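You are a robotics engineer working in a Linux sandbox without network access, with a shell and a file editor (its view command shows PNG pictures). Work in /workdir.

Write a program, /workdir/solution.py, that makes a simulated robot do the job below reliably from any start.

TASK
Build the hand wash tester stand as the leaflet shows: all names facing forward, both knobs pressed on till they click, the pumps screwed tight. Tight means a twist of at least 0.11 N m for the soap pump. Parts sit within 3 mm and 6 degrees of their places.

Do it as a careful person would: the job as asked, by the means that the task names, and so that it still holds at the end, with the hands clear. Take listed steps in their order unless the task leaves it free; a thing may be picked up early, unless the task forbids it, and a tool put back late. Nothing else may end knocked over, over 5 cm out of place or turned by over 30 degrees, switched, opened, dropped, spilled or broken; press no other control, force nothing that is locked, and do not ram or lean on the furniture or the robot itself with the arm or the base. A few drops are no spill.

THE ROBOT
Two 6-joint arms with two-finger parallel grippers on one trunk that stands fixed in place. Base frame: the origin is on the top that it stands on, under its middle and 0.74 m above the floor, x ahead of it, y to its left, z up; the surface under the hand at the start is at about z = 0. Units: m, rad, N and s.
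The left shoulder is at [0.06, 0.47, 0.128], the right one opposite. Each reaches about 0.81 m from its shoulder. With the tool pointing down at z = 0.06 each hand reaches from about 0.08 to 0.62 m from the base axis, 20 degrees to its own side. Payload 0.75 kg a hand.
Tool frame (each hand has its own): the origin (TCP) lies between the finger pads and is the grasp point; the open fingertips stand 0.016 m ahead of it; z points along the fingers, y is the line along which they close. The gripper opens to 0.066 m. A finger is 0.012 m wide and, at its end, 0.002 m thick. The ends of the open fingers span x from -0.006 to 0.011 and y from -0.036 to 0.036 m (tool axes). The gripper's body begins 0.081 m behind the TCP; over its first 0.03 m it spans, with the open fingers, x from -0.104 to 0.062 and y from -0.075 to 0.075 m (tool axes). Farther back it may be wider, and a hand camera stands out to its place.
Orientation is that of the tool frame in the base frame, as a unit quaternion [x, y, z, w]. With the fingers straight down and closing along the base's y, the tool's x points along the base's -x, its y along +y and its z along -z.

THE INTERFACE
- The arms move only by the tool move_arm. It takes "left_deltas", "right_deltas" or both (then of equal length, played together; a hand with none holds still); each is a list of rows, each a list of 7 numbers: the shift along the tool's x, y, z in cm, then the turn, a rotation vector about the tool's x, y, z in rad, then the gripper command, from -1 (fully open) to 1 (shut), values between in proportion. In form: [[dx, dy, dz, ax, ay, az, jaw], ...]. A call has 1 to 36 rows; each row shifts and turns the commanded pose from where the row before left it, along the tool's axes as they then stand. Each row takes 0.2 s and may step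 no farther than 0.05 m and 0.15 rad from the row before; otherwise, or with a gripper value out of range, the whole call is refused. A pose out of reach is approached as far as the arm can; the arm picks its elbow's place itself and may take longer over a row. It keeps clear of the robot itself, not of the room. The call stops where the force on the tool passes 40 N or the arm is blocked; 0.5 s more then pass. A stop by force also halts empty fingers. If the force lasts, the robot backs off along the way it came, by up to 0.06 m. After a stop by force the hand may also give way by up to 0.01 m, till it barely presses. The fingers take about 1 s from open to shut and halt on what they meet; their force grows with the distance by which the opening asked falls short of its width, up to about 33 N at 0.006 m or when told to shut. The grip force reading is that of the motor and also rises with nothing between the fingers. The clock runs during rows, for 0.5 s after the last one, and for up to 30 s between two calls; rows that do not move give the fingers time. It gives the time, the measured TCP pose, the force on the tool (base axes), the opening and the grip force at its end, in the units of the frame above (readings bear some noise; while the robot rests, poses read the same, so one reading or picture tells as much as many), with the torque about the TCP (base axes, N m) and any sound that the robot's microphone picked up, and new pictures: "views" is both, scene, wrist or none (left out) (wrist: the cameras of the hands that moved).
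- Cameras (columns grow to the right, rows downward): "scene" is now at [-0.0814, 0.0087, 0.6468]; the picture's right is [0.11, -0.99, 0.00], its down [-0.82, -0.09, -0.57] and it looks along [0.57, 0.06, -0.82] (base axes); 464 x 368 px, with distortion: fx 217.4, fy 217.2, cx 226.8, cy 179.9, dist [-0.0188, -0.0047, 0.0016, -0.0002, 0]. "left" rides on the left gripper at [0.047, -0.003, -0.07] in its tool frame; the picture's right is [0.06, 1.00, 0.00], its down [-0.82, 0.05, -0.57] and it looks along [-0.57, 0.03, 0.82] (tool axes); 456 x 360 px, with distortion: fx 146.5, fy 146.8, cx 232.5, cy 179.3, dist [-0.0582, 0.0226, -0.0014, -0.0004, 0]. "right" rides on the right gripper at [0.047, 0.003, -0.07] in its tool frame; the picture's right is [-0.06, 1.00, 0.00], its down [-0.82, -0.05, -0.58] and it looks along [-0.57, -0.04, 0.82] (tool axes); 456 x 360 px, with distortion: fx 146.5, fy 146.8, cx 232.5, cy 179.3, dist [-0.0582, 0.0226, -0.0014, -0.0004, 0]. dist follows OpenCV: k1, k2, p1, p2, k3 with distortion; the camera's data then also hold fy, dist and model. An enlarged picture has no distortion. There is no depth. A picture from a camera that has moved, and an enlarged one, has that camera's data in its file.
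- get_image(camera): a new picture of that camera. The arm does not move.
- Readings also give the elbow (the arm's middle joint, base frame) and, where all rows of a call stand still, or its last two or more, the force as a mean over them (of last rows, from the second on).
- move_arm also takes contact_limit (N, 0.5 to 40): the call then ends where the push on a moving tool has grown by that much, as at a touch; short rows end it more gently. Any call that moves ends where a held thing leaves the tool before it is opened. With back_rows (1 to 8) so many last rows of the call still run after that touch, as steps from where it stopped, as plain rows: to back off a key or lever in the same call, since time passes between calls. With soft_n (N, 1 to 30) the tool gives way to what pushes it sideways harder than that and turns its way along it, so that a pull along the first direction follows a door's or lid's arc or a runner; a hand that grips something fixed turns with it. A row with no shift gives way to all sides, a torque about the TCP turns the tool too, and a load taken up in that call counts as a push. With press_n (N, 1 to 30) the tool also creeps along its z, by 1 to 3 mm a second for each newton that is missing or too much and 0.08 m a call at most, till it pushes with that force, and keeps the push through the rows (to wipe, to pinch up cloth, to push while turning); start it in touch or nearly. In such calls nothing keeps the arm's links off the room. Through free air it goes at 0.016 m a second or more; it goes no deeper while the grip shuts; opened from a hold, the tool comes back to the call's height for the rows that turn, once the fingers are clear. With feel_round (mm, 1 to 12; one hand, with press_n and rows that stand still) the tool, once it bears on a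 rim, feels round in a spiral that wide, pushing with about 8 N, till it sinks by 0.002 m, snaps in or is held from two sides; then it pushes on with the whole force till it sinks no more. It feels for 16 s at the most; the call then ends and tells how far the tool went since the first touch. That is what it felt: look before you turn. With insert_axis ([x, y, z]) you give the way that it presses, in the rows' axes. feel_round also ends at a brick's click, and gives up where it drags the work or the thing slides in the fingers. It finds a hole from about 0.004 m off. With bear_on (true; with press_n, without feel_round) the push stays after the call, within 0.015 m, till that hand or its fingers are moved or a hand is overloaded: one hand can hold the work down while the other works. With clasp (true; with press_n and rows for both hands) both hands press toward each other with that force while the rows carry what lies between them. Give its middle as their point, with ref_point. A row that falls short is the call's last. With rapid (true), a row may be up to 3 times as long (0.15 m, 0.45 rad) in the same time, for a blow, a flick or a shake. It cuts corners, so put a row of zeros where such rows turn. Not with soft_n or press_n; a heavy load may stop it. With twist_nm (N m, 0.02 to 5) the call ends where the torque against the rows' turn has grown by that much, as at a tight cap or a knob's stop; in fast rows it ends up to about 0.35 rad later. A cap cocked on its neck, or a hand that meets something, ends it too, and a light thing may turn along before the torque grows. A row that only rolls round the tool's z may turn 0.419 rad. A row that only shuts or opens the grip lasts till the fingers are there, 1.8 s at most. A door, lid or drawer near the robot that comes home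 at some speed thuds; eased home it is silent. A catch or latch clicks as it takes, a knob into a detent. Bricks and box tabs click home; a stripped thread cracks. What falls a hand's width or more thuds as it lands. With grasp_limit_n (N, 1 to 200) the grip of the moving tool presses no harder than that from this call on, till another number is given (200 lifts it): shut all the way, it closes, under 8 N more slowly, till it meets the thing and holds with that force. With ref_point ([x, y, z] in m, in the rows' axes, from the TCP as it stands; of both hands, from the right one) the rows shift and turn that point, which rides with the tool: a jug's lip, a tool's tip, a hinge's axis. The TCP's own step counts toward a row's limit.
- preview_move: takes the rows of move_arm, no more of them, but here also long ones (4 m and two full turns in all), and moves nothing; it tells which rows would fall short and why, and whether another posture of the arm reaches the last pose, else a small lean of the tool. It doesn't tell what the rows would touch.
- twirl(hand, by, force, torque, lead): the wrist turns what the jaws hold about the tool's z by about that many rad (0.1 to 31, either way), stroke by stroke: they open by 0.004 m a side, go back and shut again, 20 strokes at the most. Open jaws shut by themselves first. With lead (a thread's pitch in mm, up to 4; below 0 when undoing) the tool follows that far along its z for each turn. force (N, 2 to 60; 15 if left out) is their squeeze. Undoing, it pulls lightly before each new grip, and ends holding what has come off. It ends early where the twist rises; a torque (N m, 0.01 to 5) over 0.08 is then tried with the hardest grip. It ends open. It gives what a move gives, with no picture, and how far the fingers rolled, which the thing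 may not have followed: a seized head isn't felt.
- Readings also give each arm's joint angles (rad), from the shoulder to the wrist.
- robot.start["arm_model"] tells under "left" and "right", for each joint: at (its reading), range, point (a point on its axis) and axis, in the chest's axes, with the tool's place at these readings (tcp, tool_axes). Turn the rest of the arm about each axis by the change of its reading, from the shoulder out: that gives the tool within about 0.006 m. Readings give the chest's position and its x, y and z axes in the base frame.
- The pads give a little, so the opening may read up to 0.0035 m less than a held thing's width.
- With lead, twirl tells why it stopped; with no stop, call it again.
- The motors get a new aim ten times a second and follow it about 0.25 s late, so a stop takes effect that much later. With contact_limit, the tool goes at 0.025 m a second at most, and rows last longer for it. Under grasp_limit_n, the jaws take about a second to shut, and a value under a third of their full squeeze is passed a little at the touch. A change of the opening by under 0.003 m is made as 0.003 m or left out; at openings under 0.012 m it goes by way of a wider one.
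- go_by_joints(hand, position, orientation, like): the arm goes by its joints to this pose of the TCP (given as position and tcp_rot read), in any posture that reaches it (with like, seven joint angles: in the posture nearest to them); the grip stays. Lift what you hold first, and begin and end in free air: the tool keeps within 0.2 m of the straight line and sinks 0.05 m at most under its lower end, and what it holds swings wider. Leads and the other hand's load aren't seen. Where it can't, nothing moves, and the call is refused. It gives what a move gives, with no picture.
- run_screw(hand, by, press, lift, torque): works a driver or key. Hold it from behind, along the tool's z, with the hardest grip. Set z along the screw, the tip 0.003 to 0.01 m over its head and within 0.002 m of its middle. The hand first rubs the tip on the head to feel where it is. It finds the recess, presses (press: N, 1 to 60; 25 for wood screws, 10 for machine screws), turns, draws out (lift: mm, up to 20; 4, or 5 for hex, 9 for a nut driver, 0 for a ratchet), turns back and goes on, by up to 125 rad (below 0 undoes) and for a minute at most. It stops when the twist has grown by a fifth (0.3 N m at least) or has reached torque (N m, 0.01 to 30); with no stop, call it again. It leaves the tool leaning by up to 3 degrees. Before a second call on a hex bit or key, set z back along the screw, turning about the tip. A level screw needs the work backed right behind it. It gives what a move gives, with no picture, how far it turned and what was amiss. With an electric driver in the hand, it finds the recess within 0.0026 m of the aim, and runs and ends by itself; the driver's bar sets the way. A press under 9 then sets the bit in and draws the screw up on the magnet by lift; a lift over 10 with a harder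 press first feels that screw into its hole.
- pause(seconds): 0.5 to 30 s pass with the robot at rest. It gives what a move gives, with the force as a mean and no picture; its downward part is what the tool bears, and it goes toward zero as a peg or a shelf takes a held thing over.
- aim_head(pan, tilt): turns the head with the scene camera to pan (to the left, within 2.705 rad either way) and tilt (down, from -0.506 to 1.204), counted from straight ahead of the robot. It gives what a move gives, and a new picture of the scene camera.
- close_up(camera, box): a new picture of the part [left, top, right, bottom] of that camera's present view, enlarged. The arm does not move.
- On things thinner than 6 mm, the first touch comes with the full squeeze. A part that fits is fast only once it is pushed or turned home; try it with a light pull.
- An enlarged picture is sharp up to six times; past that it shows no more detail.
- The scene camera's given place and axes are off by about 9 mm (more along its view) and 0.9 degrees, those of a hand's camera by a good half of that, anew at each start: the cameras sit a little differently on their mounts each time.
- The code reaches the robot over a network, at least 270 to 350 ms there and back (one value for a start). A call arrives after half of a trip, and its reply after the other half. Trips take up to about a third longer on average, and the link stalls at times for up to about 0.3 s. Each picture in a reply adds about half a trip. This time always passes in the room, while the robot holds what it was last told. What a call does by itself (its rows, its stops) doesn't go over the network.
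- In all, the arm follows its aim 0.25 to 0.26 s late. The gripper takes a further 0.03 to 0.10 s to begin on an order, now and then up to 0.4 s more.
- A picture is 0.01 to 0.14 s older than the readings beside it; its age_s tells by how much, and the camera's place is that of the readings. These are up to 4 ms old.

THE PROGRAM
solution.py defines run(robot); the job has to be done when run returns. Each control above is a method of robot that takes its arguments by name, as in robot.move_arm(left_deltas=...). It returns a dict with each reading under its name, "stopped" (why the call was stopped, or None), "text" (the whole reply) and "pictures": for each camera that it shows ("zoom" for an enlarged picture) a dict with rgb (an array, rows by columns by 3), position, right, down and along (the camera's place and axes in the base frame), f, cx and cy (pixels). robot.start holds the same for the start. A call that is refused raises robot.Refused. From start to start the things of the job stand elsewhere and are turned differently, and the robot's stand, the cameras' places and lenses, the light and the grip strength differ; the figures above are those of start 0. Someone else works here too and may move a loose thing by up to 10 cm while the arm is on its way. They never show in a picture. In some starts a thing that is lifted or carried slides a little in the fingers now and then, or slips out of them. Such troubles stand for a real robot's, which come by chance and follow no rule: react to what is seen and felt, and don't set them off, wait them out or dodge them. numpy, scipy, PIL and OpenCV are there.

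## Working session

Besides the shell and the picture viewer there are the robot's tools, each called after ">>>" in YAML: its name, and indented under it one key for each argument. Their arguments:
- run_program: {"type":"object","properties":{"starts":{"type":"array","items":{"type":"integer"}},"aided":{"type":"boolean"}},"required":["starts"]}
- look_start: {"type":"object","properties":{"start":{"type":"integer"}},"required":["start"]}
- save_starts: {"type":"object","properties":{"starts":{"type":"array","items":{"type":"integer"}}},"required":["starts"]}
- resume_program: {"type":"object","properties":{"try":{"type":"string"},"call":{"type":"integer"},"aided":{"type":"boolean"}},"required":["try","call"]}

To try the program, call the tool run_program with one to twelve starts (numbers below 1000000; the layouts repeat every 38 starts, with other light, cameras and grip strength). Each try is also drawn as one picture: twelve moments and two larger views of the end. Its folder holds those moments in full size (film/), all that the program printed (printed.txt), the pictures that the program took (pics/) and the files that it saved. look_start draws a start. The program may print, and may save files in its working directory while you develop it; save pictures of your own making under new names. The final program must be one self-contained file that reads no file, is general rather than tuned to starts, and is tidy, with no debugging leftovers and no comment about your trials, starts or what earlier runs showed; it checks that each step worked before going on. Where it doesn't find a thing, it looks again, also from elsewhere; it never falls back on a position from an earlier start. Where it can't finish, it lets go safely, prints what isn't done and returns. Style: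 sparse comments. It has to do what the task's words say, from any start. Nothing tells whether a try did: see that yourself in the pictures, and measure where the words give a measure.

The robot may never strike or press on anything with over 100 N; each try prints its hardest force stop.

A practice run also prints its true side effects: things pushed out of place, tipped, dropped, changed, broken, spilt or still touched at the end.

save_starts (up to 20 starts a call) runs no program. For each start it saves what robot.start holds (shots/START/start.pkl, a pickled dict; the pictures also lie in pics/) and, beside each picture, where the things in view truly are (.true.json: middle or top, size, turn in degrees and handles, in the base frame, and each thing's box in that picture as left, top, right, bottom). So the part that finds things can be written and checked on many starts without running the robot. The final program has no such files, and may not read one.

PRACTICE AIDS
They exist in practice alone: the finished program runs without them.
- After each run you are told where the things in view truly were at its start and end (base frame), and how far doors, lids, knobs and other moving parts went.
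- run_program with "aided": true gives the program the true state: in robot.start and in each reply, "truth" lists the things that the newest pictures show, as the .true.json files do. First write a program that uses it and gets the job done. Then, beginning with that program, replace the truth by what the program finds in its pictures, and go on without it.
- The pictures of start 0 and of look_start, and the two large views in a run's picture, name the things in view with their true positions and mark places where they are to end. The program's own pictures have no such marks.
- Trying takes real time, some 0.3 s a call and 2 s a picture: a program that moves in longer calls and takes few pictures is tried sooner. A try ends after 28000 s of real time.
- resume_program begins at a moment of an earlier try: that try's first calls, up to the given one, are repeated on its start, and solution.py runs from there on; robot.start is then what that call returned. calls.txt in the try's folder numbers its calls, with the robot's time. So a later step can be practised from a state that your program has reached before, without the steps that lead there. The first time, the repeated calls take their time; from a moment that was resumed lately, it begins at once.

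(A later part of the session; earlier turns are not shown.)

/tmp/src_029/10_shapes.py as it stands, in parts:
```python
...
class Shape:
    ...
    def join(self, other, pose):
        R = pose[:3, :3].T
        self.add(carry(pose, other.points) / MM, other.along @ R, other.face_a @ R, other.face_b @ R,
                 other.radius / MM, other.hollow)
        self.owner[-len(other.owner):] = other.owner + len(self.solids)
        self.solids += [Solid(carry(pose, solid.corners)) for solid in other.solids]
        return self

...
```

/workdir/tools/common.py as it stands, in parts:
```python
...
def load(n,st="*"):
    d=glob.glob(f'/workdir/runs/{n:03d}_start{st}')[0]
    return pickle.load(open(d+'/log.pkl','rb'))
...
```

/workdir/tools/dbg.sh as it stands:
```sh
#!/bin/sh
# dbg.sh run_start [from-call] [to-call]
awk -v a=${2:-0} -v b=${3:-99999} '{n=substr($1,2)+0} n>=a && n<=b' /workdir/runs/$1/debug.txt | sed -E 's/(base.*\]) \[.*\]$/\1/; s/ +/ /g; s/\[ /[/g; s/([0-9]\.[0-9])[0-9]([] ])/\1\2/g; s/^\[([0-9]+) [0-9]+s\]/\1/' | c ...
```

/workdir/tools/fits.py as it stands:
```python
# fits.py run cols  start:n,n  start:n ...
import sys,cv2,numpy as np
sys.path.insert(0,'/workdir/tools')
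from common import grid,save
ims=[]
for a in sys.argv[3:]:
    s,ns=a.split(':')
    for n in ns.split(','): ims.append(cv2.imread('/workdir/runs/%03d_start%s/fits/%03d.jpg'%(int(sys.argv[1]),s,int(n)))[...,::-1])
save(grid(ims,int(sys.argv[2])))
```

>>> run_program:
  starts: [17,18,5,8,13,39,40,45,47,48,49,52]
  aided: true

```text
start 17: the program ran to its end; ended at 1836 s after 678 calls; force stops 0; side effects: none; picture: runs/029_start17/film.png
truly, at the start (base frame, m): tester base middle [0.312, -0.009, 0.048], turned -91.0 degrees; pink tester bottle middle [0.493, 0.386, 0.047], turned 29.0 degrees; pink scent tile middle [0.192, 0.166, 0.015], turned 71.0 degrees; yellow tester bottle middle [0.145, 0.04, 0.047], turned 87.0 degrees; yellow scent tile middle [0.406, 0.33, 0.015], turned 56.0 degrees; green tester bottle middle [0.582, 0.303, 0.047], turned -1.0 degrees; green scent tile middle [0.245, 0.199, 0.015], turned 152.0 degrees; purple tester bottle middle [0.362, 0.265, 0.047], turned -106.0 degrees; purple scent tile middle [0.306, 0.286, 0.015], turned 79.0 degrees; locking bar middle [0.417, 0.035, 0.015], turned -87.0 degrees; soap pump middle [0.215, -0.144, 0.019], turned 136.0 degrees; soap pump middle [0.201, -0.356, 0.019], turned 90.0 degrees; soap pump middle [0.111, -0.171, 0.019], turned 43.0 degrees; soap pump middle [0.522, -0.296, 0.019], turned -127.0 degrees; locking knob middle [0.276, -0.192, 0.009], turned -78.0 degrees; pump holder middle [0.385, -0.26, 0.037], turned -90.0 degrees
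truly, at the end (base frame, m): tester base middle [0.303, -0.017, 0.048], turned -92.0 degrees; pink tester bottle middle [0.322, 0.073, 0.055], turned -92.0 degrees; pink scent tile middle [0.271, 0.075, 0.031], turned -92.0 degrees; yellow tester bottle middle [0.32, 0.013, 0.055], turned -92.0 degrees; yellow scent tile middle [0.268, 0.013, 0.035], turned -92.0 degrees; green tester bottle middle [0.318, -0.047, 0.055], turned -93.0 degrees; green scent tile middle [0.267, -0.045, 0.031], turned -93.0 degrees; purple tester bottle middle [0.315, -0.107, 0.055], turned -93.0 degrees; purple scent tile middle [0.264, -0.105, 0.031], turned -92.0 degrees; locking bar middle [0.318, -0.018, 0.082], turned -92.0 degrees; soap pump middle [0.317, 0.074, 0.077], turned -98.0 degrees; soap pump middle [0.312, -0.047, 0.077], turned -95.0 degrees; soap pump middle [0.31, -0.107, 0.077], turned -95.0 degrees; soap pump middle [0.315, 0.012, 0.077], turned -87.0 degrees; locking knob middle [0.324, 0.119, 0.095], turned 151.0 degrees; locking knob middle [0.313, -0.153, 0.095], turned -69.0 degrees
The stand is built.

start 18: the program ran to its end; ended at 1890 s after 665 calls; force stops 0; side effects: none; picture: runs/029_start18/film.png
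truly, at the start (base frame, m): tester base middle [0.303, 0.045, 0.048], turned -90.0 degrees; pink tester bottle middle [0.302, 0.338, 0.047], turned 56.0 degrees; pink scent tile middle [0.489, 0.02, 0.015], turned -92.0 degrees; yellow tester bottle middle [0.522, 0.397, 0.047], turned -105.0 degrees; yellow scent tile middle [0.226, 0.42, 0.015], turned 30.0 degrees; green tester bottle middle [0.159, 0.244, 0.047], turned -168.0 degrees; green scent tile middle [0.386, 0.34, 0.015], turned 53.0 degrees; purple tester bottle middle [0.151, 0.141, 0.047], turned -38.0 degrees; purple scent tile middle [0.255, 0.256, 0.015], turned -48.0 degrees; locking bar middle [0.419, 0.097, 0.015], turned -98.0 degrees; soap pump middle [0.312, -0.338, 0.019], turned -169.0 degrees; soap pump middle [0.55, -0.262, 0.019], turned 158.0 degrees; soap pump middle [0.166, -0.137, 0.019], turned -117.0 degrees; soap pump middle [0.174, 0.026, 0.019], turned 126.0 degrees; locking knob middle [0.364, -0.348, 0.009], turned -176.0 degrees; locking knob middle [0.183, -0.254, 0.009], turned -19.0 degrees
truly, at the end (base frame, m): tester base middle [0.299, 0.048, 0.048], turned -90.0 degrees; pink tester bottle middle [0.314, 0.138, 0.055], turned -90.0 degrees; pink scent tile middle [0.263, 0.137, 0.031], turned -90.0 degrees; yellow tester bottle middle [0.314, 0.078, 0.055], turned -90.0 degrees; yellow scent tile middle [0.264, 0.077, 0.031], turned -90.0 degrees; green tester bottle middle [0.315, 0.018, 0.055], turned -91.0 degrees; green scent tile middle [0.264, 0.018, 0.031], turned -90.0 degrees; purple tester bottle middle [0.315, -0.042, 0.055], turned -90.0 degrees; purple scent tile middle [0.264, -0.042, 0.031], turned -90.0 degrees; locking bar middle [0.315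, 0.048, 0.082], turned -90.0 degrees; soap pump middle [0.309, 0.078, 0.077], turned -96.0 degrees; soap pump middle [0.309, 0.018, 0.077], turned -91.0 degrees; soap pump middle [0.309, 0.138, 0.077], turned -92.0 degrees; soap pump middle [0.31, -0.041, 0.077], turned -95.0 degrees; locking knob middle [0.314, 0.184, 0.095], turned -176.0 degrees; locking knob middle [0.316, -0.088, 0.095], turned -20.0 degrees
The stand is built.

start 5: the program ran to its end; ended at 1780 s after 671 calls; force stops 0; side effects: none; picture: runs/029_start5/film.png
truly, at the start (base frame, m): tester base middle [0.301, 0.057, 0.048], turned -90.0 degrees; pink tester bottle middle [0.385, 0.447, 0.047], turned 13.0 degrees; pink scent tile middle [0.053, 0.286, 0.015], turned 98.0 degrees; yellow tester bottle middle [0.37, 0.344, 0.047], turned 165.0 degrees; yellow scent tile middle [0.392, 0.16, 0.015], turned 150.0 degrees; green tester bottle middle [0.447, 0.36, 0.047], turned 63.0 degrees; green scent tile middle [0.145, 0.106, 0.015], turned -171.0 degrees; purple tester bottle middle [0.25, 0.3, 0.047], turned 85.0 degrees; purple scent tile middle [0.175, 0.363, 0.015], turned -114.0 degrees; locking bar middle [0.463, 0.109, 0.015], turned -93.0 degrees; soap pump middle [0.375, 0.017, 0.019], turned 108.0 degrees; soap pump middle [0.118, -0.026, 0.019], turned 0.0 degrees; soap pump middle [0.093, -0.177, 0.019], turned -173.0 degrees; soap pump middle [0.303, -0.328, 0.019], turned -3.0 degrees; locking knob middle [0.52, -0.214, 0.009], turned 59.0 degrees; locking knob middle [0.214, 0.042, 0.009], turned 120.0 degrees
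truly, at the end (base frame, m): tester base middle [0.296, 0.057, 0.048], turned -91.0 degrees; pink tester bottle middle [0.313, 0.147, 0.055], turned -91.0 degrees; pink scent tile middle [0.262, 0.147, 0.031], turned -91.0 degrees; yellow tester bottle middle [0.313, 0.087, 0.055], turned -91.0 degrees; yellow scent tile middle [0.262, 0.087, 0.031], turned -91.0 degrees; green tester bottle middle [0.312, 0.027, 0.055], turned -91.0 degrees; green scent tile middle [0.261, 0.027, 0.031], turned -91.0 degrees; purple tester bottle middle [0.311, -0.033, 0.055], turned -91.0 degrees; purple scent tile middle [0.261, -0.032, 0.031], turned -91.0 degrees; locking bar middle [0.313, 0.057, 0.082], turned 89.0 degrees; soap pump middle [0.306, -0.033, 0.077], turned -92.0 degrees; soap pump middle [0.307, 0.028, 0.077], turned -99.0 degrees; soap pump middle [0.307, 0.087, 0.077], turned -94.0 degrees; soap pump middle [0.308, 0.147, 0.077], turned -95.0 degrees; locking knob middle [0.311, -0.079, 0.095], turned 110.0 degrees; locking knob middle [0.314, 0.193, 0.095], turned -106.0 degrees
The stand is built.

start 8: the program ran to its end; ended at 1779 s after 654 calls; force stops 0; side effects: none; picture: runs/029_start8/film.png
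truly, at the start (base frame, m): tester base middle [0.318, -0.022, 0.048], turned -83.0 degrees; pink tester bottle middle [0.323, 0.197, 0.047], turned -48.0 degrees; pink scent tile middle [0.554, 0.323, 0.015], turned -43.0 degrees; yellow tester bottle middle [0.415, 0.236, 0.047], turned 151.0 degrees; yellow scent tile middle [0.194, 0.058, 0.015], turned 104.0 degrees; green tester bottle middle [0.157, 0.175, 0.047], turned 98.0 degrees; green scent tile middle [0.173, -0.073, 0.015], turned 144.0 degrees; purple tester bottle middle [0.291, 0.409, 0.047], turned 163.0 degrees; purple scent tile middle [0.179, -0.002, 0.015], turned -142.0 degrees; locking bar middle [0.435, -0.005, 0.015], turned -90.0 degrees; soap pump middle [0.162, -0.244, 0.019], turned -17.0 degrees; soap pump middle [0.572, -0.313, 0.019], turned -154.0 degrees; soap pump middle [0.271, -0.389, 0.019], turned 169.0 degrees; soap pump middle [0.406, -0.376, 0.019], turned 38.0 degrees; locking knob middle [0.207, -0.132, 0.009], turned 73.0 degrees; locking knob middle [0.24, -0.289, 0.009], turned 93.0 degrees
truly, at the end (base frame, m): tester base middle [0.309, -0.028, 0.048], turned -85.0 degrees; pink tester bottle middle [0.318, 0.063, 0.055], turned -85.0 degrees; pink scent tile middle [0.267, 0.059, 0.031], turned -85.0 degrees; yellow tester bottle middle [0.323, 0.003, 0.055], turned -86.0 degrees; yellow scent tile middle [0.272, 0.0, 0.031], turned -85.0 degrees; green tester bottle middle [0.328, -0.056, 0.055], turned -86.0 degrees; green scent tile middle [0.277, -0.06, 0.031], turned -85.0 degrees; purple tester bottle middle [0.333, -0.116, 0.055], turned -86.0 degrees; purple scent tile middle [0.282, -0.121, 0.031], turned -86.0 degrees; locking bar middle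 [0.325, -0.026, 0.082], turned -85.0 degrees; soap pump middle [0.318, 0.004, 0.077], turned -91.0 degrees; soap pump middle [0.327, -0.116, 0.077], turned -90.0 degrees; soap pump middle [0.322, -0.057, 0.077], turned -83.0 degrees; soap pump middle [0.312, 0.063, 0.077], turned -89.0 degrees; locking knob middle [0.337, -0.162, 0.095], turned 0.0 degrees; locking knob middle [0.314, 0.109, 0.095], turned -99.0 degrees
pump: the pump needs another grasp
The stand is built.

start 13: the program ran to its end; ended at 2087 s after 786 calls; force stops 0; side effects: none; picture: runs/029_start13/film.png
truly, at the start (base frame, m): tester base middle [0.303, -0.005, 0.048], turned -90.0 degrees; pink tester bottle middle [0.44, 0.215, 0.047], turned -166.0 degrees; pink scent tile middle [0.136, 0.057, 0.015], turned 21.0 degrees; yellow tester bottle middle [0.533, 0.242, 0.047], turned -27.0 degrees; yellow scent tile middle [0.212, 0.151, 0.015], turned -151.0 degrees; green tester bottle middle [0.371, 0.207, 0.047], turned -61.0 degrees; green scent tile middle [0.39, 0.312, 0.015], turned -166.0 degrees; purple tester bottle middle [0.303, 0.217, 0.047], turned 92.0 degrees; purple scent tile middle [0.075, 0.089, 0.015], turned -13.0 degrees; locking bar middle [0.452, -0.012, 0.015], turned -92.0 degrees; soap pump middle [0.278, -0.306, 0.019], turned 89.0 degrees; soap pump middle [0.448, -0.326, 0.019], turned 43.0 degrees; soap pump middle [0.17, -0.068, 0.019], turned 92.0 degrees; soap pump middle [0.093, -0.246, 0.019], turned 61.0 degrees; locking knob middle [0.395, 0.023, 0.009], turned -168.0 degrees; locking knob middle [0.282, -0.221, 0.009], turned 141.0 degrees
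truly, at the end (base frame, m): tester base middle [0.299, -0.004, 0.048], turned -90.0 degrees; pink tester bottle middle [0.315, 0.087, 0.055], turned -90.0 degrees; pink scent tile middle [0.263, 0.086, 0.031], turned -90.0 degrees; yellow tester bottle middle [0.315, 0.026, 0.055], turned -90.0 degrees; yellow scent tile middle [0.264, 0.026, 0.031], turned -89.0 degrees; green tester bottle middle [0.315, -0.034, 0.055], turned -90.0 degrees; green scent tile middle [0.264, -0.034, 0.031], turned -90.0 degrees; purple tester bottle middle [0.315, -0.094, 0.055], turned -90.0 degrees; purple scent tile middle [0.265, -0.093, 0.031], turned -90.0 degrees; locking bar middle [0.315, -0.004, 0.082], turned -90.0 degrees; soap pump middle [0.309, -0.034, 0.077], turned -88.0 degrees; soap pump middle [0.309, 0.026, 0.077], turned -90.0 degrees; soap pump middle [0.31, -0.094, 0.077], turned -93.0 degrees; soap pump middle [0.309, 0.087, 0.077], turned -97.0 degrees; locking knob middle [0.314, 0.132, 0.095], turned -65.0 degrees; locking knob middle [0.315, -0.14, 0.095], turned -85.0 degrees
base: the hands' pictures of the base don't agree
The stand is built.

start 39: the program ran to its end; ended at 1949 s after 780 calls; force stops 0; side effects: none; picture: runs/029_start39/film.png
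truly, at the start (base frame, m): tester base middle [0.317, 0.016, 0.048], turned -87.0 degrees; pink tester bottle middle [0.466, 0.414, 0.047], turned -84.0 degrees; pink scent tile middle [0.052, 0.13, 0.015], turned 67.0 degrees; yellow tester bottle middle [0.203, 0.33, 0.047], turned -114.0 degrees; yellow scent tile middle [0.224, 0.246, 0.015], turned 79.0 degrees; green tester bottle middle [0.545, 0.322, 0.047], turned -157.0 degrees; green scent tile middle [0.087, 0.064, 0.015], turned -34.0 degrees; purple tester bottle middle [0.289, 0.235, 0.047], turned 165.0 degrees; purple scent tile middle [0.27, 0.401, 0.015], turned 68.0 degrees; locking bar middle [0.424, 0.015, 0.015], turned -88.0 degrees; soap pump middle [0.118, -0.04, 0.019], turned 124.0 degrees; soap pump middle [0.215, -0.311, 0.019], turned 134.0 degrees; soap pump middle [0.305, -0.273, 0.019], turned -57.0 degrees; soap pump middle [0.501, -0.339, 0.019], turned -29.0 degrees; locking knob middle [0.301, -0.37, 0.009], turned -61.0 degrees; locking knob middle [0.218, 0.012, 0.009], turned 152.0 degrees
truly, at the end (base frame, m): tester base middle [0.316, 0.019, 0.048], turned -86.0 degrees; pink tester bottle middle [0.326, 0.11, 0.055], turned -87.0 degrees; pink scent tile middle [0.275, 0.106, 0.031], turned -86.0 degrees; yellow tester bottle middle [0.33, 0.05, 0.055], turned -87.0 degrees; yellow scent tile middle [0.279, 0.047, 0.031], turned -87.0 degrees; green tester bottle middle [0.333, -0.01, 0.055], turned -86.0 degrees; green scent tile middle [0.283, -0.014, 0.031], turned -86.0 degrees; purple tester bottle middle [0.337, -0.07, 0.055], turned -88.0 degrees; purple scent tile middle [0.287, -0.074, 0.031], turned -86.0 degrees; locking bar middle [0.332, 0.02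, 0.082], turned -86.0 degrees; soap pump middle [0.332, -0.07, 0.077], turned -91.0 degrees; soap pump middle [0.328, -0.01, 0.077], turned -90.0 degrees; soap pump middle [0.324, 0.05, 0.077], turned -91.0 degrees; soap pump middle [0.32, 0.11, 0.077], turned -91.0 degrees; locking knob middle [0.34, -0.116, 0.095], turned 78.0 degrees; locking knob middle [0.323, 0.156, 0.095], turned -39.0 degrees
purple bottle: the purple bottle isn't where it was
purple bottle: the purple bottle isn't where it was
purple bottle: the purple bottle isn't where it was
purple bottle: the purple bottle isn't where it was
purple bottle: the purple bottle isn't where it was
The stand is built.

start 40: the program ran to its end; ended at 1866 s after 700 calls; force stops 0; side effects: none; picture: runs/029_start40/film.png
truly, at the start (base frame, m): tester base middle [0.303, -0.005, 0.048], turned -90.0 degrees; pink tester bottle middle [0.142, 0.061, 0.047], turned 80.0 degrees; pink scent tile middle [0.183, -0.005, 0.015], turned -11.0 degrees; yellow tester bottle middle [0.354, 0.257, 0.047], turned 158.0 degrees; yellow scent tile middle [0.398, 0.363, 0.015], turned 171.0 degrees; green tester bottle middle [0.629, 0.278, 0.047], turned 131.0 degrees; green scent tile middle [0.407, -0.084, 0.015], turned -90.0 degrees; purple tester bottle middle [0.201, 0.188, 0.047], turned -43.0 degrees; purple scent tile middle [0.42, 0.221, 0.015], turned 105.0 degrees; locking bar middle [0.464, 0.009, 0.015], turned -88.0 degrees; soap pump middle [0.453, -0.197, 0.019], turned 3.0 degrees; soap pump middle [0.132, -0.102, 0.019], turned 82.0 degrees; soap pump middle [0.273, -0.25, 0.019], turned -116.0 degrees; soap pump middle [0.133, -0.283, 0.019], turned 96.0 degrees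; locking knob middle [0.22, -0.168, 0.009], turned 105.0 degrees; locking knob middle [0.339, -0.368, 0.009], turned -95.0 degrees
truly, at the end (base frame, m): tester base middle [0.299, -0.005, 0.048], turned -90.0 degrees; pink tester bottle middle [0.316, 0.085, 0.055], turned -91.0 degrees; pink scent tile middle [0.264, 0.084, 0.031], turned -90.0 degrees; yellow tester bottle middle [0.315, 0.024, 0.055], turned -90.0 degrees; yellow scent tile middle [0.264, 0.025, 0.031], turned -90.0 degrees; green tester bottle middle [0.315, -0.035, 0.055], turned -90.0 degrees; green scent tile middle [0.264, -0.035, 0.031], turned -90.0 degrees; purple tester bottle middle [0.314, -0.095, 0.055], turned -90.0 degrees; purple scent tile middle [0.263, -0.096, 0.031], turned -91.0 degrees; locking bar middle [0.314, -0.006, 0.082], turned -90.0 degrees; soap pump middle [0.31, 0.025, 0.077], turned -92.0 degrees; soap pump middle [0.309, -0.095, 0.077], turned -96.0 degrees; soap pump middle [0.31, 0.085, 0.077], turned -92.0 degrees; soap pump middle [0.309, -0.035, 0.077], turned -90.0 degrees; locking knob middle [0.316, 0.13, 0.095], turned -133.0 degrees; locking knob middle [0.314, -0.142, 0.095], turned -33.0 degrees
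purple tile: the purple tile has slid in the fingers
purple tile: the purple tile has slid in the fingers
The stand is built.

start 45: the program ran to its end; ended at 1780 s after 676 calls; force stops 0; side effects: none; picture: runs/029_start45/film.png
truly, at the start (base frame, m): tester base middle [0.31, 0.04, 0.048], turned -93.0 degrees; pink tester bottle middle [0.091, 0.25, 0.047], turned -42.0 degrees; pink scent tile middle [0.223, 0.404, 0.015], turned -110.0 degrees; yellow tester bottle middle [0.343, 0.274, 0.047], turned -128.0 degrees; yellow scent tile middle [0.302, 0.426, 0.015], turned 25.0 degrees; green tester bottle middle [0.597, 0.323, 0.047], turned 80.0 degrees; green scent tile middle [0.477, 0.306, 0.015], turned 16.0 degrees; purple tester bottle middle [0.438, 0.219, 0.047], turned 78.0 degrees; purple scent tile middle [0.145, 0.091, 0.015], turned -53.0 degrees; locking bar middle [0.435, -0.01, 0.015], turned -88.0 degrees; soap pump middle [0.278, -0.421, 0.019], turned 51.0 degrees; soap pump middle [0.317, -0.195, 0.014], turned 112.0 degrees; soap pump middle [0.145, -0.255, 0.019], turned -60.0 degrees; soap pump middle [0.464, -0.372, 0.019], turned 73.0 degrees; locking knob middle [0.616, -0.25, 0.009], turned -77.0 degrees; locking knob middle [0.153, -0.086, 0.009], turned -17.0 degrees
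truly, at the end (base frame, m): tester base middle [0.309, 0.04, 0.048], turned -93.0 degrees; pink tester bottle middle [0.33, 0.129, 0.055], turned -93.0 degrees; pink scent tile middle [0.279, 0.131, 0.031], turned -93.0 degrees; yellow tester bottle middle [0.327, 0.069, 0.055], turned -94.0 degrees; yellow scent tile middle [0.276, 0.071, 0.031], turned -93.0 degrees; green tester bottle middle [0.323, 0.009, 0.055], turned -94.0 degrees; green scent tile middle [0.272, 0.012, 0.031], turned -93.0 degrees; purple tester bottle middle [0.32, -0.051, 0.055], turned -94.0 degrees; purple scent tile middle [0.269, -0.048, 0.031], turned -93.0 degrees; locking bar middle [0.324, 0.04, 0.082], turned -93.0 degrees; soap pump middle [0.317, 0.009, 0.077], turned -91.0 degrees; soap pump middle [0.314, -0.051, 0.077], turned -97.0 degrees; soap pump middle [0.321, 0.07, 0.077], turned -100.0 degrees; soap pump middle [0.325, 0.129, 0.077], turned -92.0 degrees; locking knob middle [0.317, -0.097, 0.095], turned 114.0 degrees; locking knob middle [0.333, 0.175, 0.095], turned 171.0 degrees
pump: the pump needs another grasp
The stand is built.

start 47: the program ran to its end; ended at 2023 s after 764 calls; force stops 0; side effects: none; picture: runs/029_start47/film.png
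truly, at the start (base frame, m): tester base middle [0.241, 0.015, 0.048], turned 175.0 degrees; pink tester bottle middle [0.506, 0.394, 0.047], turned -93.0 degrees; pink scent tile middle [0.246, 0.355, 0.015], turned 159.0 degrees; yellow tester bottle middle [0.359, 0.204, 0.047], turned -15.0 degrees; yellow scent tile middle [0.523, 0.264, 0.015], turned 40.0 degrees; green tester bottle middle [0.284, 0.218, 0.047], turned -94.0 degrees; green scent tile middle [0.176, 0.15, 0.015], turned 1.0 degrees; purple tester bottle middle [0.157, 0.355, 0.047], turned -55.0 degrees; purple scent tile middle [0.265, 0.119, 0.015], turned 76.0 degrees; locking bar middle [0.453, 0.002, 0.015], turned -91.0 degrees; soap pump middle [0.153, -0.274, 0.019], turned 80.0 degrees; soap pump middle [0.47, -0.197, 0.019], turned 107.0 degrees; soap pump middle [0.215, -0.126, 0.019], turned -51.0 degrees; soap pump middle [0.519, -0.294, 0.019], turned 45.0 degrees; locking knob middle [0.265, -0.084, 0.009], turned 125.0 degrees; locking knob middle [0.105, -0.132, 0.009], turned 12.0 degrees
truly, at the end (base frame, m): tester base middle [0.241, 0.015, 0.048], turned 174.0 degrees; pink tester bottle middle [0.329, -0.01, 0.055], turned 173.0 degrees; pink scent tile middle [0.334, 0.04, 0.031], turned 174.0 degrees; yellow tester bottle middle [0.269, -0.004, 0.055], turned 173.0 degrees; yellow scent tile middle [0.274, 0.047, 0.031], turned 174.0 degrees; green tester bottle middle [0.209, 0.002, 0.055], turned 173.0 degrees; green scent tile middle [0.215, 0.053, 0.031], turned 174.0 degrees; purple tester bottle middle [0.15, 0.009, 0.055], turned 173.0 degrees; purple scent tile middle [0.155, 0.059, 0.031], turned 174.0 degrees; locking bar middle [0.238, -0.002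, 0.082], turned 174.0 degrees; soap pump middle [0.329, -0.005, 0.077], turned 171.0 degrees; soap pump middle [0.27, 0.001, 0.077], turned 167.0 degrees; soap pump middle [0.21, 0.008, 0.077], turned 167.0 degrees; soap pump middle [0.151, 0.014, 0.077], turned 167.0 degrees; locking knob middle [0.374, -0.015, 0.095], turned 119.0 degrees; locking knob middle [0.104, 0.013, 0.095], turned 6.0 degrees
pump: stopped in row 6 (left hand): the force on the tool changed by as much as was asked; the commanded pose now lies on the row's line, as far along as the tool got
The stand is built.

start 48: the program ran to its end; ended at 2197 s after 760 calls; force stops 0; side effects: none; picture: runs/029_start48/film.png
truly, at the start (base frame, m): tester base middle [0.313, 0.035, 0.048], turned -93.0 degrees; pink tester bottle middle [0.338, 0.396, 0.047], turned 61.0 degrees; pink scent tile middle [0.418, 0.319, 0.015], turned -33.0 degrees; yellow tester bottle middle [0.555, 0.262, 0.047], turned -134.0 degrees; yellow scent tile middle [0.044, 0.189, 0.015], turned 41.0 degrees; green tester bottle middle [0.333, 0.246, 0.047], turned 106.0 degrees; green scent tile middle [0.117, 0.13, 0.015], turned -37.0 degrees; purple tester bottle middle [0.55, 0.35, 0.047], turned 69.0 degrees; purple scent tile middle [0.19, 0.037, 0.015], turned 91.0 degrees; locking bar middle [0.439, 0.061, 0.015], turned -102.0 degrees; soap pump middle [0.413, -0.191, 0.019], turned -155.0 degrees; soap pump middle [0.277, -0.277, 0.019], turned -13.0 degrees; soap pump middle [0.521, -0.285, 0.019], turned 59.0 degrees; soap pump middle [0.08, -0.19, 0.019], turned -10.0 degrees; locking knob middle [0.424, -0.122, 0.009], turned 179.0 degrees; locking knob middle [0.274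, -0.167, 0.009], turned 23.0 degrees
truly, at the end (base frame, m): tester base middle [0.311, 0.033, 0.048], turned -94.0 degrees; pink tester bottle middle [0.333, 0.121, 0.055], turned -94.0 degrees; pink scent tile middle [0.281, 0.124, 0.031], turned -94.0 degrees; yellow tester bottle middle [0.328, 0.061, 0.055], turned -94.0 degrees; yellow scent tile middle [0.278, 0.064, 0.031], turned -94.0 degrees; green tester bottle middle [0.325, 0.002, 0.055], turned -94.0 degrees; green scent tile middle [0.274, 0.005, 0.031], turned -94.0 degrees; purple tester bottle middle [0.321, -0.058, 0.055], turned -94.0 degrees; purple scent tile middle [0.27, -0.054, 0.031], turned -94.0 degrees; locking bar middle [0.327, 0.032, 0.082], turned 86.0 degrees; soap pump middle [0.323, 0.062, 0.077], turned -93.0 degrees; soap pump middle [0.315, -0.058, 0.077], turned -90.0 degrees; soap pump middle [0.319, 0.003, 0.077], turned -99.0 degrees; soap pump middle [0.327, 0.122, 0.077], turned -100.0 degrees; locking knob middle [0.318, -0.104, 0.095], turned 130.0 degrees; locking knob middle [0.335, 0.167, 0.095], turned -86.0 degrees
pump: the pump isn't where it was
pump: stopped in row 15 (left hand): the held thing left the tool; the commanded pose is now the measured one
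The stand is built.

start 49: the program ran to its end; ended at 1926 s after 686 calls; force stops 0; side effects: none; picture: runs/029_start49/film.png
truly, at the start (base frame, m): tester base middle [0.325, -0.007, 0.048], turned -93.0 degrees; pink tester bottle middle [0.536, 0.299, 0.047], turned 50.0 degrees; pink scent tile middle [0.23, 0.0, 0.015], turned -167.0 degrees; yellow tester bottle middle [0.392, 0.211, 0.047], turned -173.0 degrees; yellow scent tile middle [0.206, 0.215, 0.015], turned 90.0 degrees; green tester bottle middle [0.269, 0.196, 0.047], turned 33.0 degrees; green scent tile middle [0.436, 0.323, 0.015], turned -130.0 degrees; purple tester bottle middle [0.483, 0.395, 0.047], turned -62.0 degrees; purple scent tile middle [0.1, 0.241, 0.015], turned -121.0 degrees; locking bar middle [0.437, -0.005, 0.015], turned -90.0 degrees; soap pump middle [0.486, -0.239, 0.019], turned -81.0 degrees; soap pump middle [0.276, -0.311, 0.019], turned 126.0 degrees; soap pump middle [0.12, -0.022, 0.019], turned 75.0 degrees; soap pump middle [0.194, -0.269, 0.019], turned 123.0 degrees; locking knob middle [0.224, 0.12, 0.009], turned 51.0 degrees; locking knob middle [0.456, -0.362, 0.009], turned -41.0 degrees
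truly, at the end (base frame, m): tester base middle [0.318, -0.008, 0.048], turned -93.0 degrees; pink tester bottle middle [0.338, 0.081, 0.055], turned -94.0 degrees; pink scent tile middle [0.288, 0.084, 0.031], turned -93.0 degrees; yellow tester bottle middle [0.335, 0.021, 0.055], turned -94.0 degrees; yellow scent tile middle [0.284, 0.023, 0.031], turned -93.0 degrees; green tester bottle middle [0.332, -0.039, 0.055], turned -93.0 degrees; green scent tile middle [0.281, -0.037, 0.031], turned -92.0 degrees; purple tester bottle middle [0.33, -0.099, 0.055], turned -93.0 degrees; purple scent tile middle [0.279, -0.096, 0.031], turned -93.0 degrees; locking bar middle [0.334, -0.009, 0.082], turned -93.0 degrees; soap pump middle [0.327, -0.038, 0.077], turned -100.0 degrees; soap pump middle [0.33, 0.022, 0.077], turned -95.0 degrees; soap pump middle [0.324, -0.098, 0.077], turned -100.0 degrees; soap pump middle [0.333, 0.082, 0.077], turned -97.0 degrees; locking knob middle [0.341, 0.127, 0.095], turned -103.0 degrees; locking knob middle [0.327, -0.145, 0.095], turned 60.0 degrees
The stand is built.

start 52: the program ran to its end; ended at 3880 s after 1532 calls; force stops 0; side effects: none; picture: runs/029_start52/film.png
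truly, at the start (base frame, m): tester base middle [0.304, 0.06, 0.048], turned 90.0 degrees; pink tester bottle middle [0.317, 0.269, 0.047], turned 94.0 degrees; pink scent tile middle [0.121, 0.121, 0.015], turned 2.0 degrees; yellow tester bottle middle [0.228, 0.333, 0.047], turned 40.0 degrees; yellow scent tile middle [0.26, 0.251, 0.015], turned 120.0 degrees; green tester bottle middle [0.321, 0.455, 0.047], turned 52.0 degrees; green scent tile middle [0.405, 0.274, 0.015], turned 28.0 degrees; purple tester bottle middle [0.119, 0.029, 0.047], turned -152.0 degrees; purple scent tile middle [0.194, 0.237, 0.015], turned 8.0 degrees; locking bar middle [0.434, 0.04, 0.015], turned -93.0 degrees; soap pump middle [0.213, -0.347, 0.019], turned 97.0 degrees; soap pump middle [0.197, 0.091, 0.019], turned -53.0 degrees; soap pump middle [0.227, -0.151, 0.019], turned -151.0 degrees; locking knob middle [0.173, -0.066, 0.009], turned -61.0 degrees; locking knob middle [0.127, -0.147, 0.009], turned -93.0 degrees; bar rest middle [0.434, 0.04, 0.006], turned -93.0 degrees
truly, at the end (base frame, m): tester base middle [0.301, 0.063, 0.048], turned 89.0 degrees; pink tester bottle middle [0.283, -0.027, 0.055], turned 88.0 degrees; pink scent tile middle [0.334, -0.028, 0.031], turned 89.0 degrees; yellow tester bottle middle [0.284, 0.033, 0.055], turned 88.0 degrees; yellow scent tile middle [0.335, 0.032, 0.031], turned 89.0 degrees; green tester bottle middle [0.285, 0.093, 0.055], turned 88.0 degrees; green scent tile middle [0.337, 0.092, 0.031], turned 89.0 degrees; purple tester bottle middle [0.286, 0.153, 0.055], turned 88.0 degrees; purple scent tile middle [0.337, 0.152, 0.031], turned 89.0 degrees; locking bar middle [0.284, 0.063, 0.082], turned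 -91.0 degrees; soap pump middle [0.291, 0.093, 0.077], turned 86.0 degrees; soap pump middle [0.288, -0.027, 0.077], turned 91.0 degrees; soap pump middle [0.289, 0.033, 0.077], turned 89.0 degrees; soap pump middle [0.292, 0.153, 0.077], turned 85.0 degrees; locking knob middle [0.287, 0.199, 0.095], turned 29.0 degrees; locking knob middle [0.282, -0.073, 0.095], turned -169.0 degrees
green tile: stopped in row 10 (left hand): the held thing left the tool; the commanded pose is now the measured one
purple tile: stopped in row 21 (left hand): the held thing left the tool; the commanded pose is now the measured one
purple tile: the purple tile is nowhere to be seen
purple tile: the purple tile is nowhere to be seen
purple tile: the purple tile is nowhere to be seen
purple tile: the purple tile is nowhere to be seen
purple tile: the purple tile is nowhere to be seen
purple tile: the purple tile isn't where it was
purple tile: the purple tile is nowhere to be seen
purple tile: the purple tile is nowhere to be seen
purple tile: the fingers missed the purple tile
purple tile: the purple tile isn't where it was
purple tile: the purple tile isn't where it was
purple tile: the fingers missed the purple tile
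pump: the pump needs another grasp
The stand is built.
```

```bash
cd /workdir; for s in 39 47; do tools/dbg.sh 029_start$s | awk '/END real/{f=1} f' | grep -E "STRIP|heard|pump" | cut -c1-110; done; tools/dbg.sh 029_start17 | awk '/take yellow tile/{f=1} f&&/name yellow tile/{print;exit} f' | grep -v face | tail -17 | cut -c1-170
```

```text
709#239 pump 0.7 0.829 [0.3 -0.3 -0.7 0.1 0.3 0.7]
713 STRIP 16 14.9 0.1 0.052 0.0 -0.06
715 STRIP 16 14.6 0.2 0.182 0.0 0.31
717 STRIP 16 15.9 0.4 0.183 0.0 0.38
719 STRIP 16 15.5 0.8 0.182 0.0 0.25
724#241 pump 0.825 0.877 [-0.3 0.0 -0.1 0.0 -0.0 -6.6]
727#243 pump 0.797 0.886 [-0.0 -0.2 -0.9 -0.0 0.0 0.5]
731 STRIP 20 19.1 0.1 0.093 0.0 -0.02
733 STRIP 20 18.8 0.2 0.083 0.0 -0.03
735 STRIP 20 20.0 0.4 0.178 0.0 0.43
737 STRIP 20 19.4 0.8 0.182 0.0 0.36
742#245 pump 0.734 0.851 [-0.3 -0.0 -0.7 -0.0 0.0 -4.1]
746#247 pump 0.844 0.852 [0.2 0.0 -0.0 -0.2 -0.5 0.5]
750 STRIP 24 19.1 0.1 0.042 0.0 -0.09
752 STRIP 24 20.1 0.2 0.074 0.0 0.05
754 STRIP 24 20.4 0.4 0.1 0.0 0.41
756 STRIP 24 19.6 0.8 0.185 0.1 0.37
761#249 pump 0.892 0.916 [0.4 0.3 0.2 -0.0 -0.0 -1.0]
764#251 pump 0.923 0.878 [0.2 0.3 -0.6 -0.2 -0.1 -0.5]
768 STRIP 200 33.1 0.1 0.108 0.0 0.08
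770 STRIP 200 33.1 0.2 0.026 0.1 -0.09
772 STRIP 200 32.9 0.4 0.066 -0.0 0.05
774 STRIP 200 32.9 0.8 0.181 -0.0 0.54
779#253 pump 0.825 0.861 [0.2 0.4 -0.4 -0.0 -0.2 -3.0]
693#235 pump 0.862 0.805 [0.2 -0.2 0.0 0.0 -0.1 1.3]
697 STRIP 16 14.2 0.1 0.184 0.0 0.24
699 STRIP 16 15.4 0.2 0.184 0.1 0.19
701 STRIP 16 14.4 0.4 0.191 0.0 0.12
703 STRIP 16 13.9 0.8 0.188 0.0 0.17
708#237 pump 0.866 0.9 [-0.4 -0.2 -0.2 -0.0 -0.1 -8.3]
711#239 pump 0.846 0.878 [-0.1 0.1 -0.5 -0. -0.0 -0.1]
715 STRIP 20 19.0 0.1 0.099 0.0 -0.02
717 STRIP 20 18.3 0.2 0.135 -0.0 -0.08
719 STRIP 20 19.2 0.4 0.185 0.0 0.3
721 STRIP 20 18.8 0.8 0.181 0.0 0.35
726#241 pump 0.851 0.905 [-0.0 -0.1 -0.3 -0.1 -0.0 -6.5]
730#243 pump 0.892 0.892 [-0.2 0.4 -1.1 -0.5 0.5 -0.2]
734 STRIP 24 19.5 0.1 0.135 0.0 0.02
736 STRIP 24 19.7 0.2 0.024 0.0 -0.09
738 STRIP 24 19.3 0.4 0.188 -0.0 0.22
740 STRIP 24 18.8 0.8 0.188 0.0 0.35
745#245 pump 0.905 0.951 [0.3 -0.0 -0.3 -0.3 0.1 -6.2]
748#247 pump 0.889 0.9 [0.1 -0.2 -0.4 -0.1 0.1 -0.1]
752 STRIP 200 33.0 0.1 0.122 0.0 0.08
754 STRIP 200 33.3 0.2 0.027 0.0 -0.07
756 STRIP 200 32.9 0.4 0.092 0.0 0.06
758 STRIP 200 33.1 0.8 0.1 0.0 0.4
763#249 pump 0.889 0.825 [0.1 0.0 -0.2 -0.4 0.2 -1.7]
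224 at grasp [1.5 0.2 -1.2 -0.0 0.0 0.2]
225 gripped yellow tile 42.9 20.9
227#102 held yellow tile 1.0 48 [0.3 -0.0 0.0 0.0 0. -0.0]
227 insert -0.0 [0. -0. -1.]
229#103 held yellow tile 0.875 42 [0.0 0.1 -0.0 0. -0.0 -0.0]
229#104 base 0.803 216 [-0.6 -0.2 0.1 0.1 0.3 0.0]
231#105 held yellow tile 0.958 46 [-0.0 0.2 0.0 -0.0 -0.0 -0.0]
231#106 base 0.773 160 [-0.1 -0.1 -0.1 -0.0 0.0 -0. ]
232 before [-1.3 -1.6 9.4 -0.2 -0.1 -0.2]
233 >> move_arm {'press_n': 10, 'feel_round': 6} the left: [0.0004, 0.0003, -0.0102] | stopped in row 3 (left hand): SANK.
234 felt [-0.6 -0.9 -0.7 0.2 -0.4 0.1] 42.9
238#107 base 0.774 274 [0.4 0.0 0.3 0.0 -0.1 0.0]
238#108 seated yellow tile 0.857 0.667 [-0.6 0.0 -0.0 -0. -0. -0. ]
240#109 base 0.888 478 [0.3 0.6 -2.0 -0.2 -0.2 -0.0]
240 CHECKPOINT 240
241#110 measure yellow tile 1.0 0.625 [-0.2 0.0 -0.2 0. -0.0 0.0]
241 name yellow tile [3.4 0. -10. -10. ]
```

```bash
cd /workdir
cat > tools/tr.py <<'E'
# tr.py run word [from to]: true pose changes of things over the logged fits
import pickle,glob,sys,os,numpy as np
last=None
for f in sorted(glob.glob('/workdir/runs/%s/fits/*.pkl'%sys.argv[1]),key=lambda f:int(os.path.basename(f)[:-4])):
    d=pickle.load(open(f,'rb')); n=int(os.path.basename(f)[:-4])
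    if len(sys.argv)>3 and not int(sys.argv[3])<=n<=int(sys.argv[4]): continue
    for t in d['truth'] or []:
        if sys.argv[2] in t['name']:
            x=(np.round(np.array(t['centre'])*1000).astype(int).tolist(),t.get('yaw'),t.get('tilt'))
            if last is None or np.abs(np.subtract(x[0],last[0])).max()>1 or abs((x[2] or 0)-(last[2] or 0))>1: print(n,d['a'][:1],*x); last=x
E
python tools/tr.py 029_start17 "yellow scent" 100 999
```

```text
100 ('measure',) [406, 330, 15] 56.0 0
102 ('held',) [406, 329, 50] 57.0 0
103 ('held',) [278, 22, 66] -91.0 0
105 ('held',) [280, 22, 56] -91.0 1
107 ('base',) [277, 21, 31] -91.0 0
154 ('base',) [270, 15, 36] -91.0 15
175 ('base',) [269, 14, 35] -92.0 13
```

```bash
cd /workdir; tools/dbg.sh 029_start17 | awk '/#149 /{f=1} /#155 /{exit} f' | cut -c1-150;  python tools/tr.py 029_start17 "tester base" 100 160; python tools/fits.py 029 3 17:151,153,154
```

```text
342#149 held pump 0.583 74 [-0.0 0.7 0.1 -0. -0.0 0.0]
342 insert -0.0 [0.9 0.2 -0.3]
344#150 held pump 0.742 95 [0.1 0.0 -0.3 -0.0 -0.0 0.0]
344#151 base 0.0 0 [-0. -0. -0.1 -0.0 0.0 -0. ]
346#152 held pump 0.646 64 [0.0 -0.2 -0.1 -0.0 -0.0 0.0]
346#153 base 0.7 124 [0.6 0.4 0.2 -0.2 -0.0 -0.5 ]
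347 before [-0.2 -0.4 4.3 0.7 -0.1 0.1]
348 >> move_arm {'press_n': 10, 'feel_round': 6} the right: [-0.0014, -0.0041, -0.0024]
349 felt [-0.7 -0.5 -3.0 2.5 -1.6 1.8] 29.9
353#154 base 0.704 493 [-7.0 -8.8 2.0 0.1 0.3 0.5]
353 CHECKPOINT 353
100 ('measure',) [312, -9, 48] -91.0 0
154 ('base',) [305, -14, 48] -91.0 0
```

View /workdir/view/a.png

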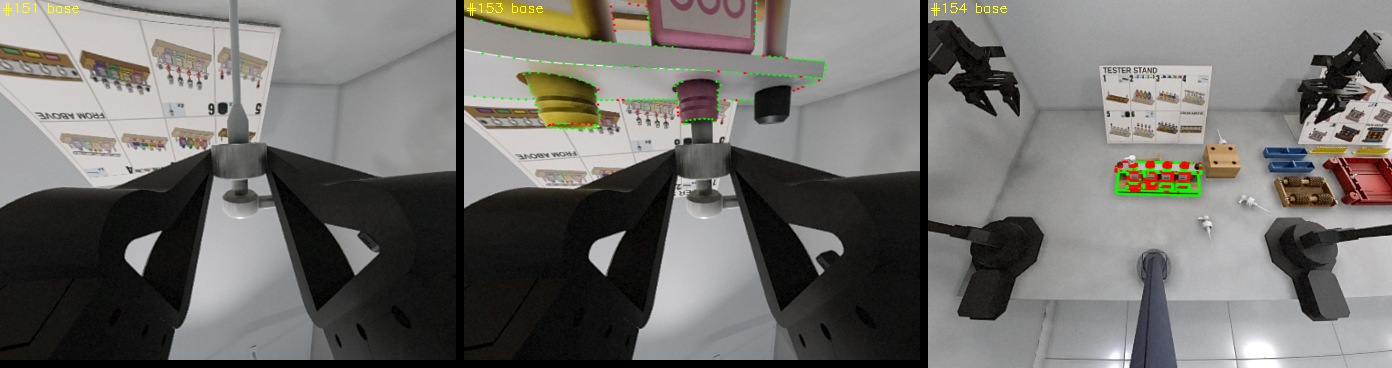

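View /workdir/runs/029_start17/end.png

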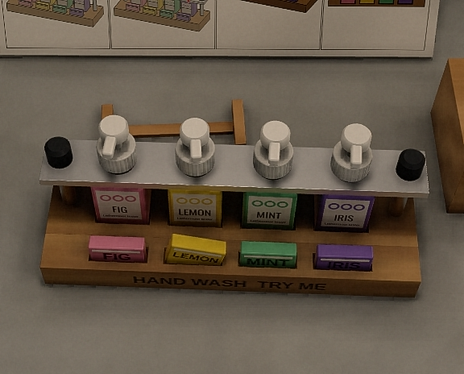

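```bash
cd /workdir; sed -n '346,354p' runs/029_start17/calls.txt | cut -c1-200; ls runs/029_start17 | grep -v cp_ | tr '\n' ' '; cat > /tmp/b.py <<'E'
import pickle,glob,os,re,numpy as np
for run in sorted(glob.glob('/workdir/runs/02[89]_start*')):
    last=None; L=open(run+'/debug.txt').read().split('\n')
    for f in sorted(glob.glob(run+'/fits/*.pkl'),key=lambda f:int(os.path.basename(f)[:-4])):
        d=pickle.load(open(f,'rb')); n=int(os.path.basename(f)[:-4])
        for t in d['truth'] or []:
            if 'tester base' in t['name']:
                x=np.array(t['centre'])*1000
                if last is not None and np.abs(x-last).max()>3.5:
                    i=[k for k,l in enumerate(L) if '#%d '%n in l][0]
                    ins=[l for l in L[:i] if '] insert' in l or '] collar' in l][-1]; tk=[l for l in L[:i] if '] take' in l][-1]
                    print(run[14:],n,(x-last)[:2].round(),d['a'][0],' '.join(tk.split()[2:5]),ins[:60])
                last=x
E
python /tmp/b.py
```

```text
346 892.0 s get_image
347 895.3 s move_arm
348 913.5 s move_arm
349 914.5 s go_by_joints
350 916.1 s move_arm
351 918.8 s move_arm
352 925.1 s move_arm
353 925.5 s get_image
354 930.0 s move_arm
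calls.txt debug.txt end.png film film.png fits pics printed.txt solution.py 029_start17 154 [-7. -5.] base take pump right [342 880s] insert -0.09 [ 0.91  0.24 -0.34]
029_start8 141 [-5. -3.] base take knob right [293 755s] insert 0.136 [-0. -0. -1.]
```

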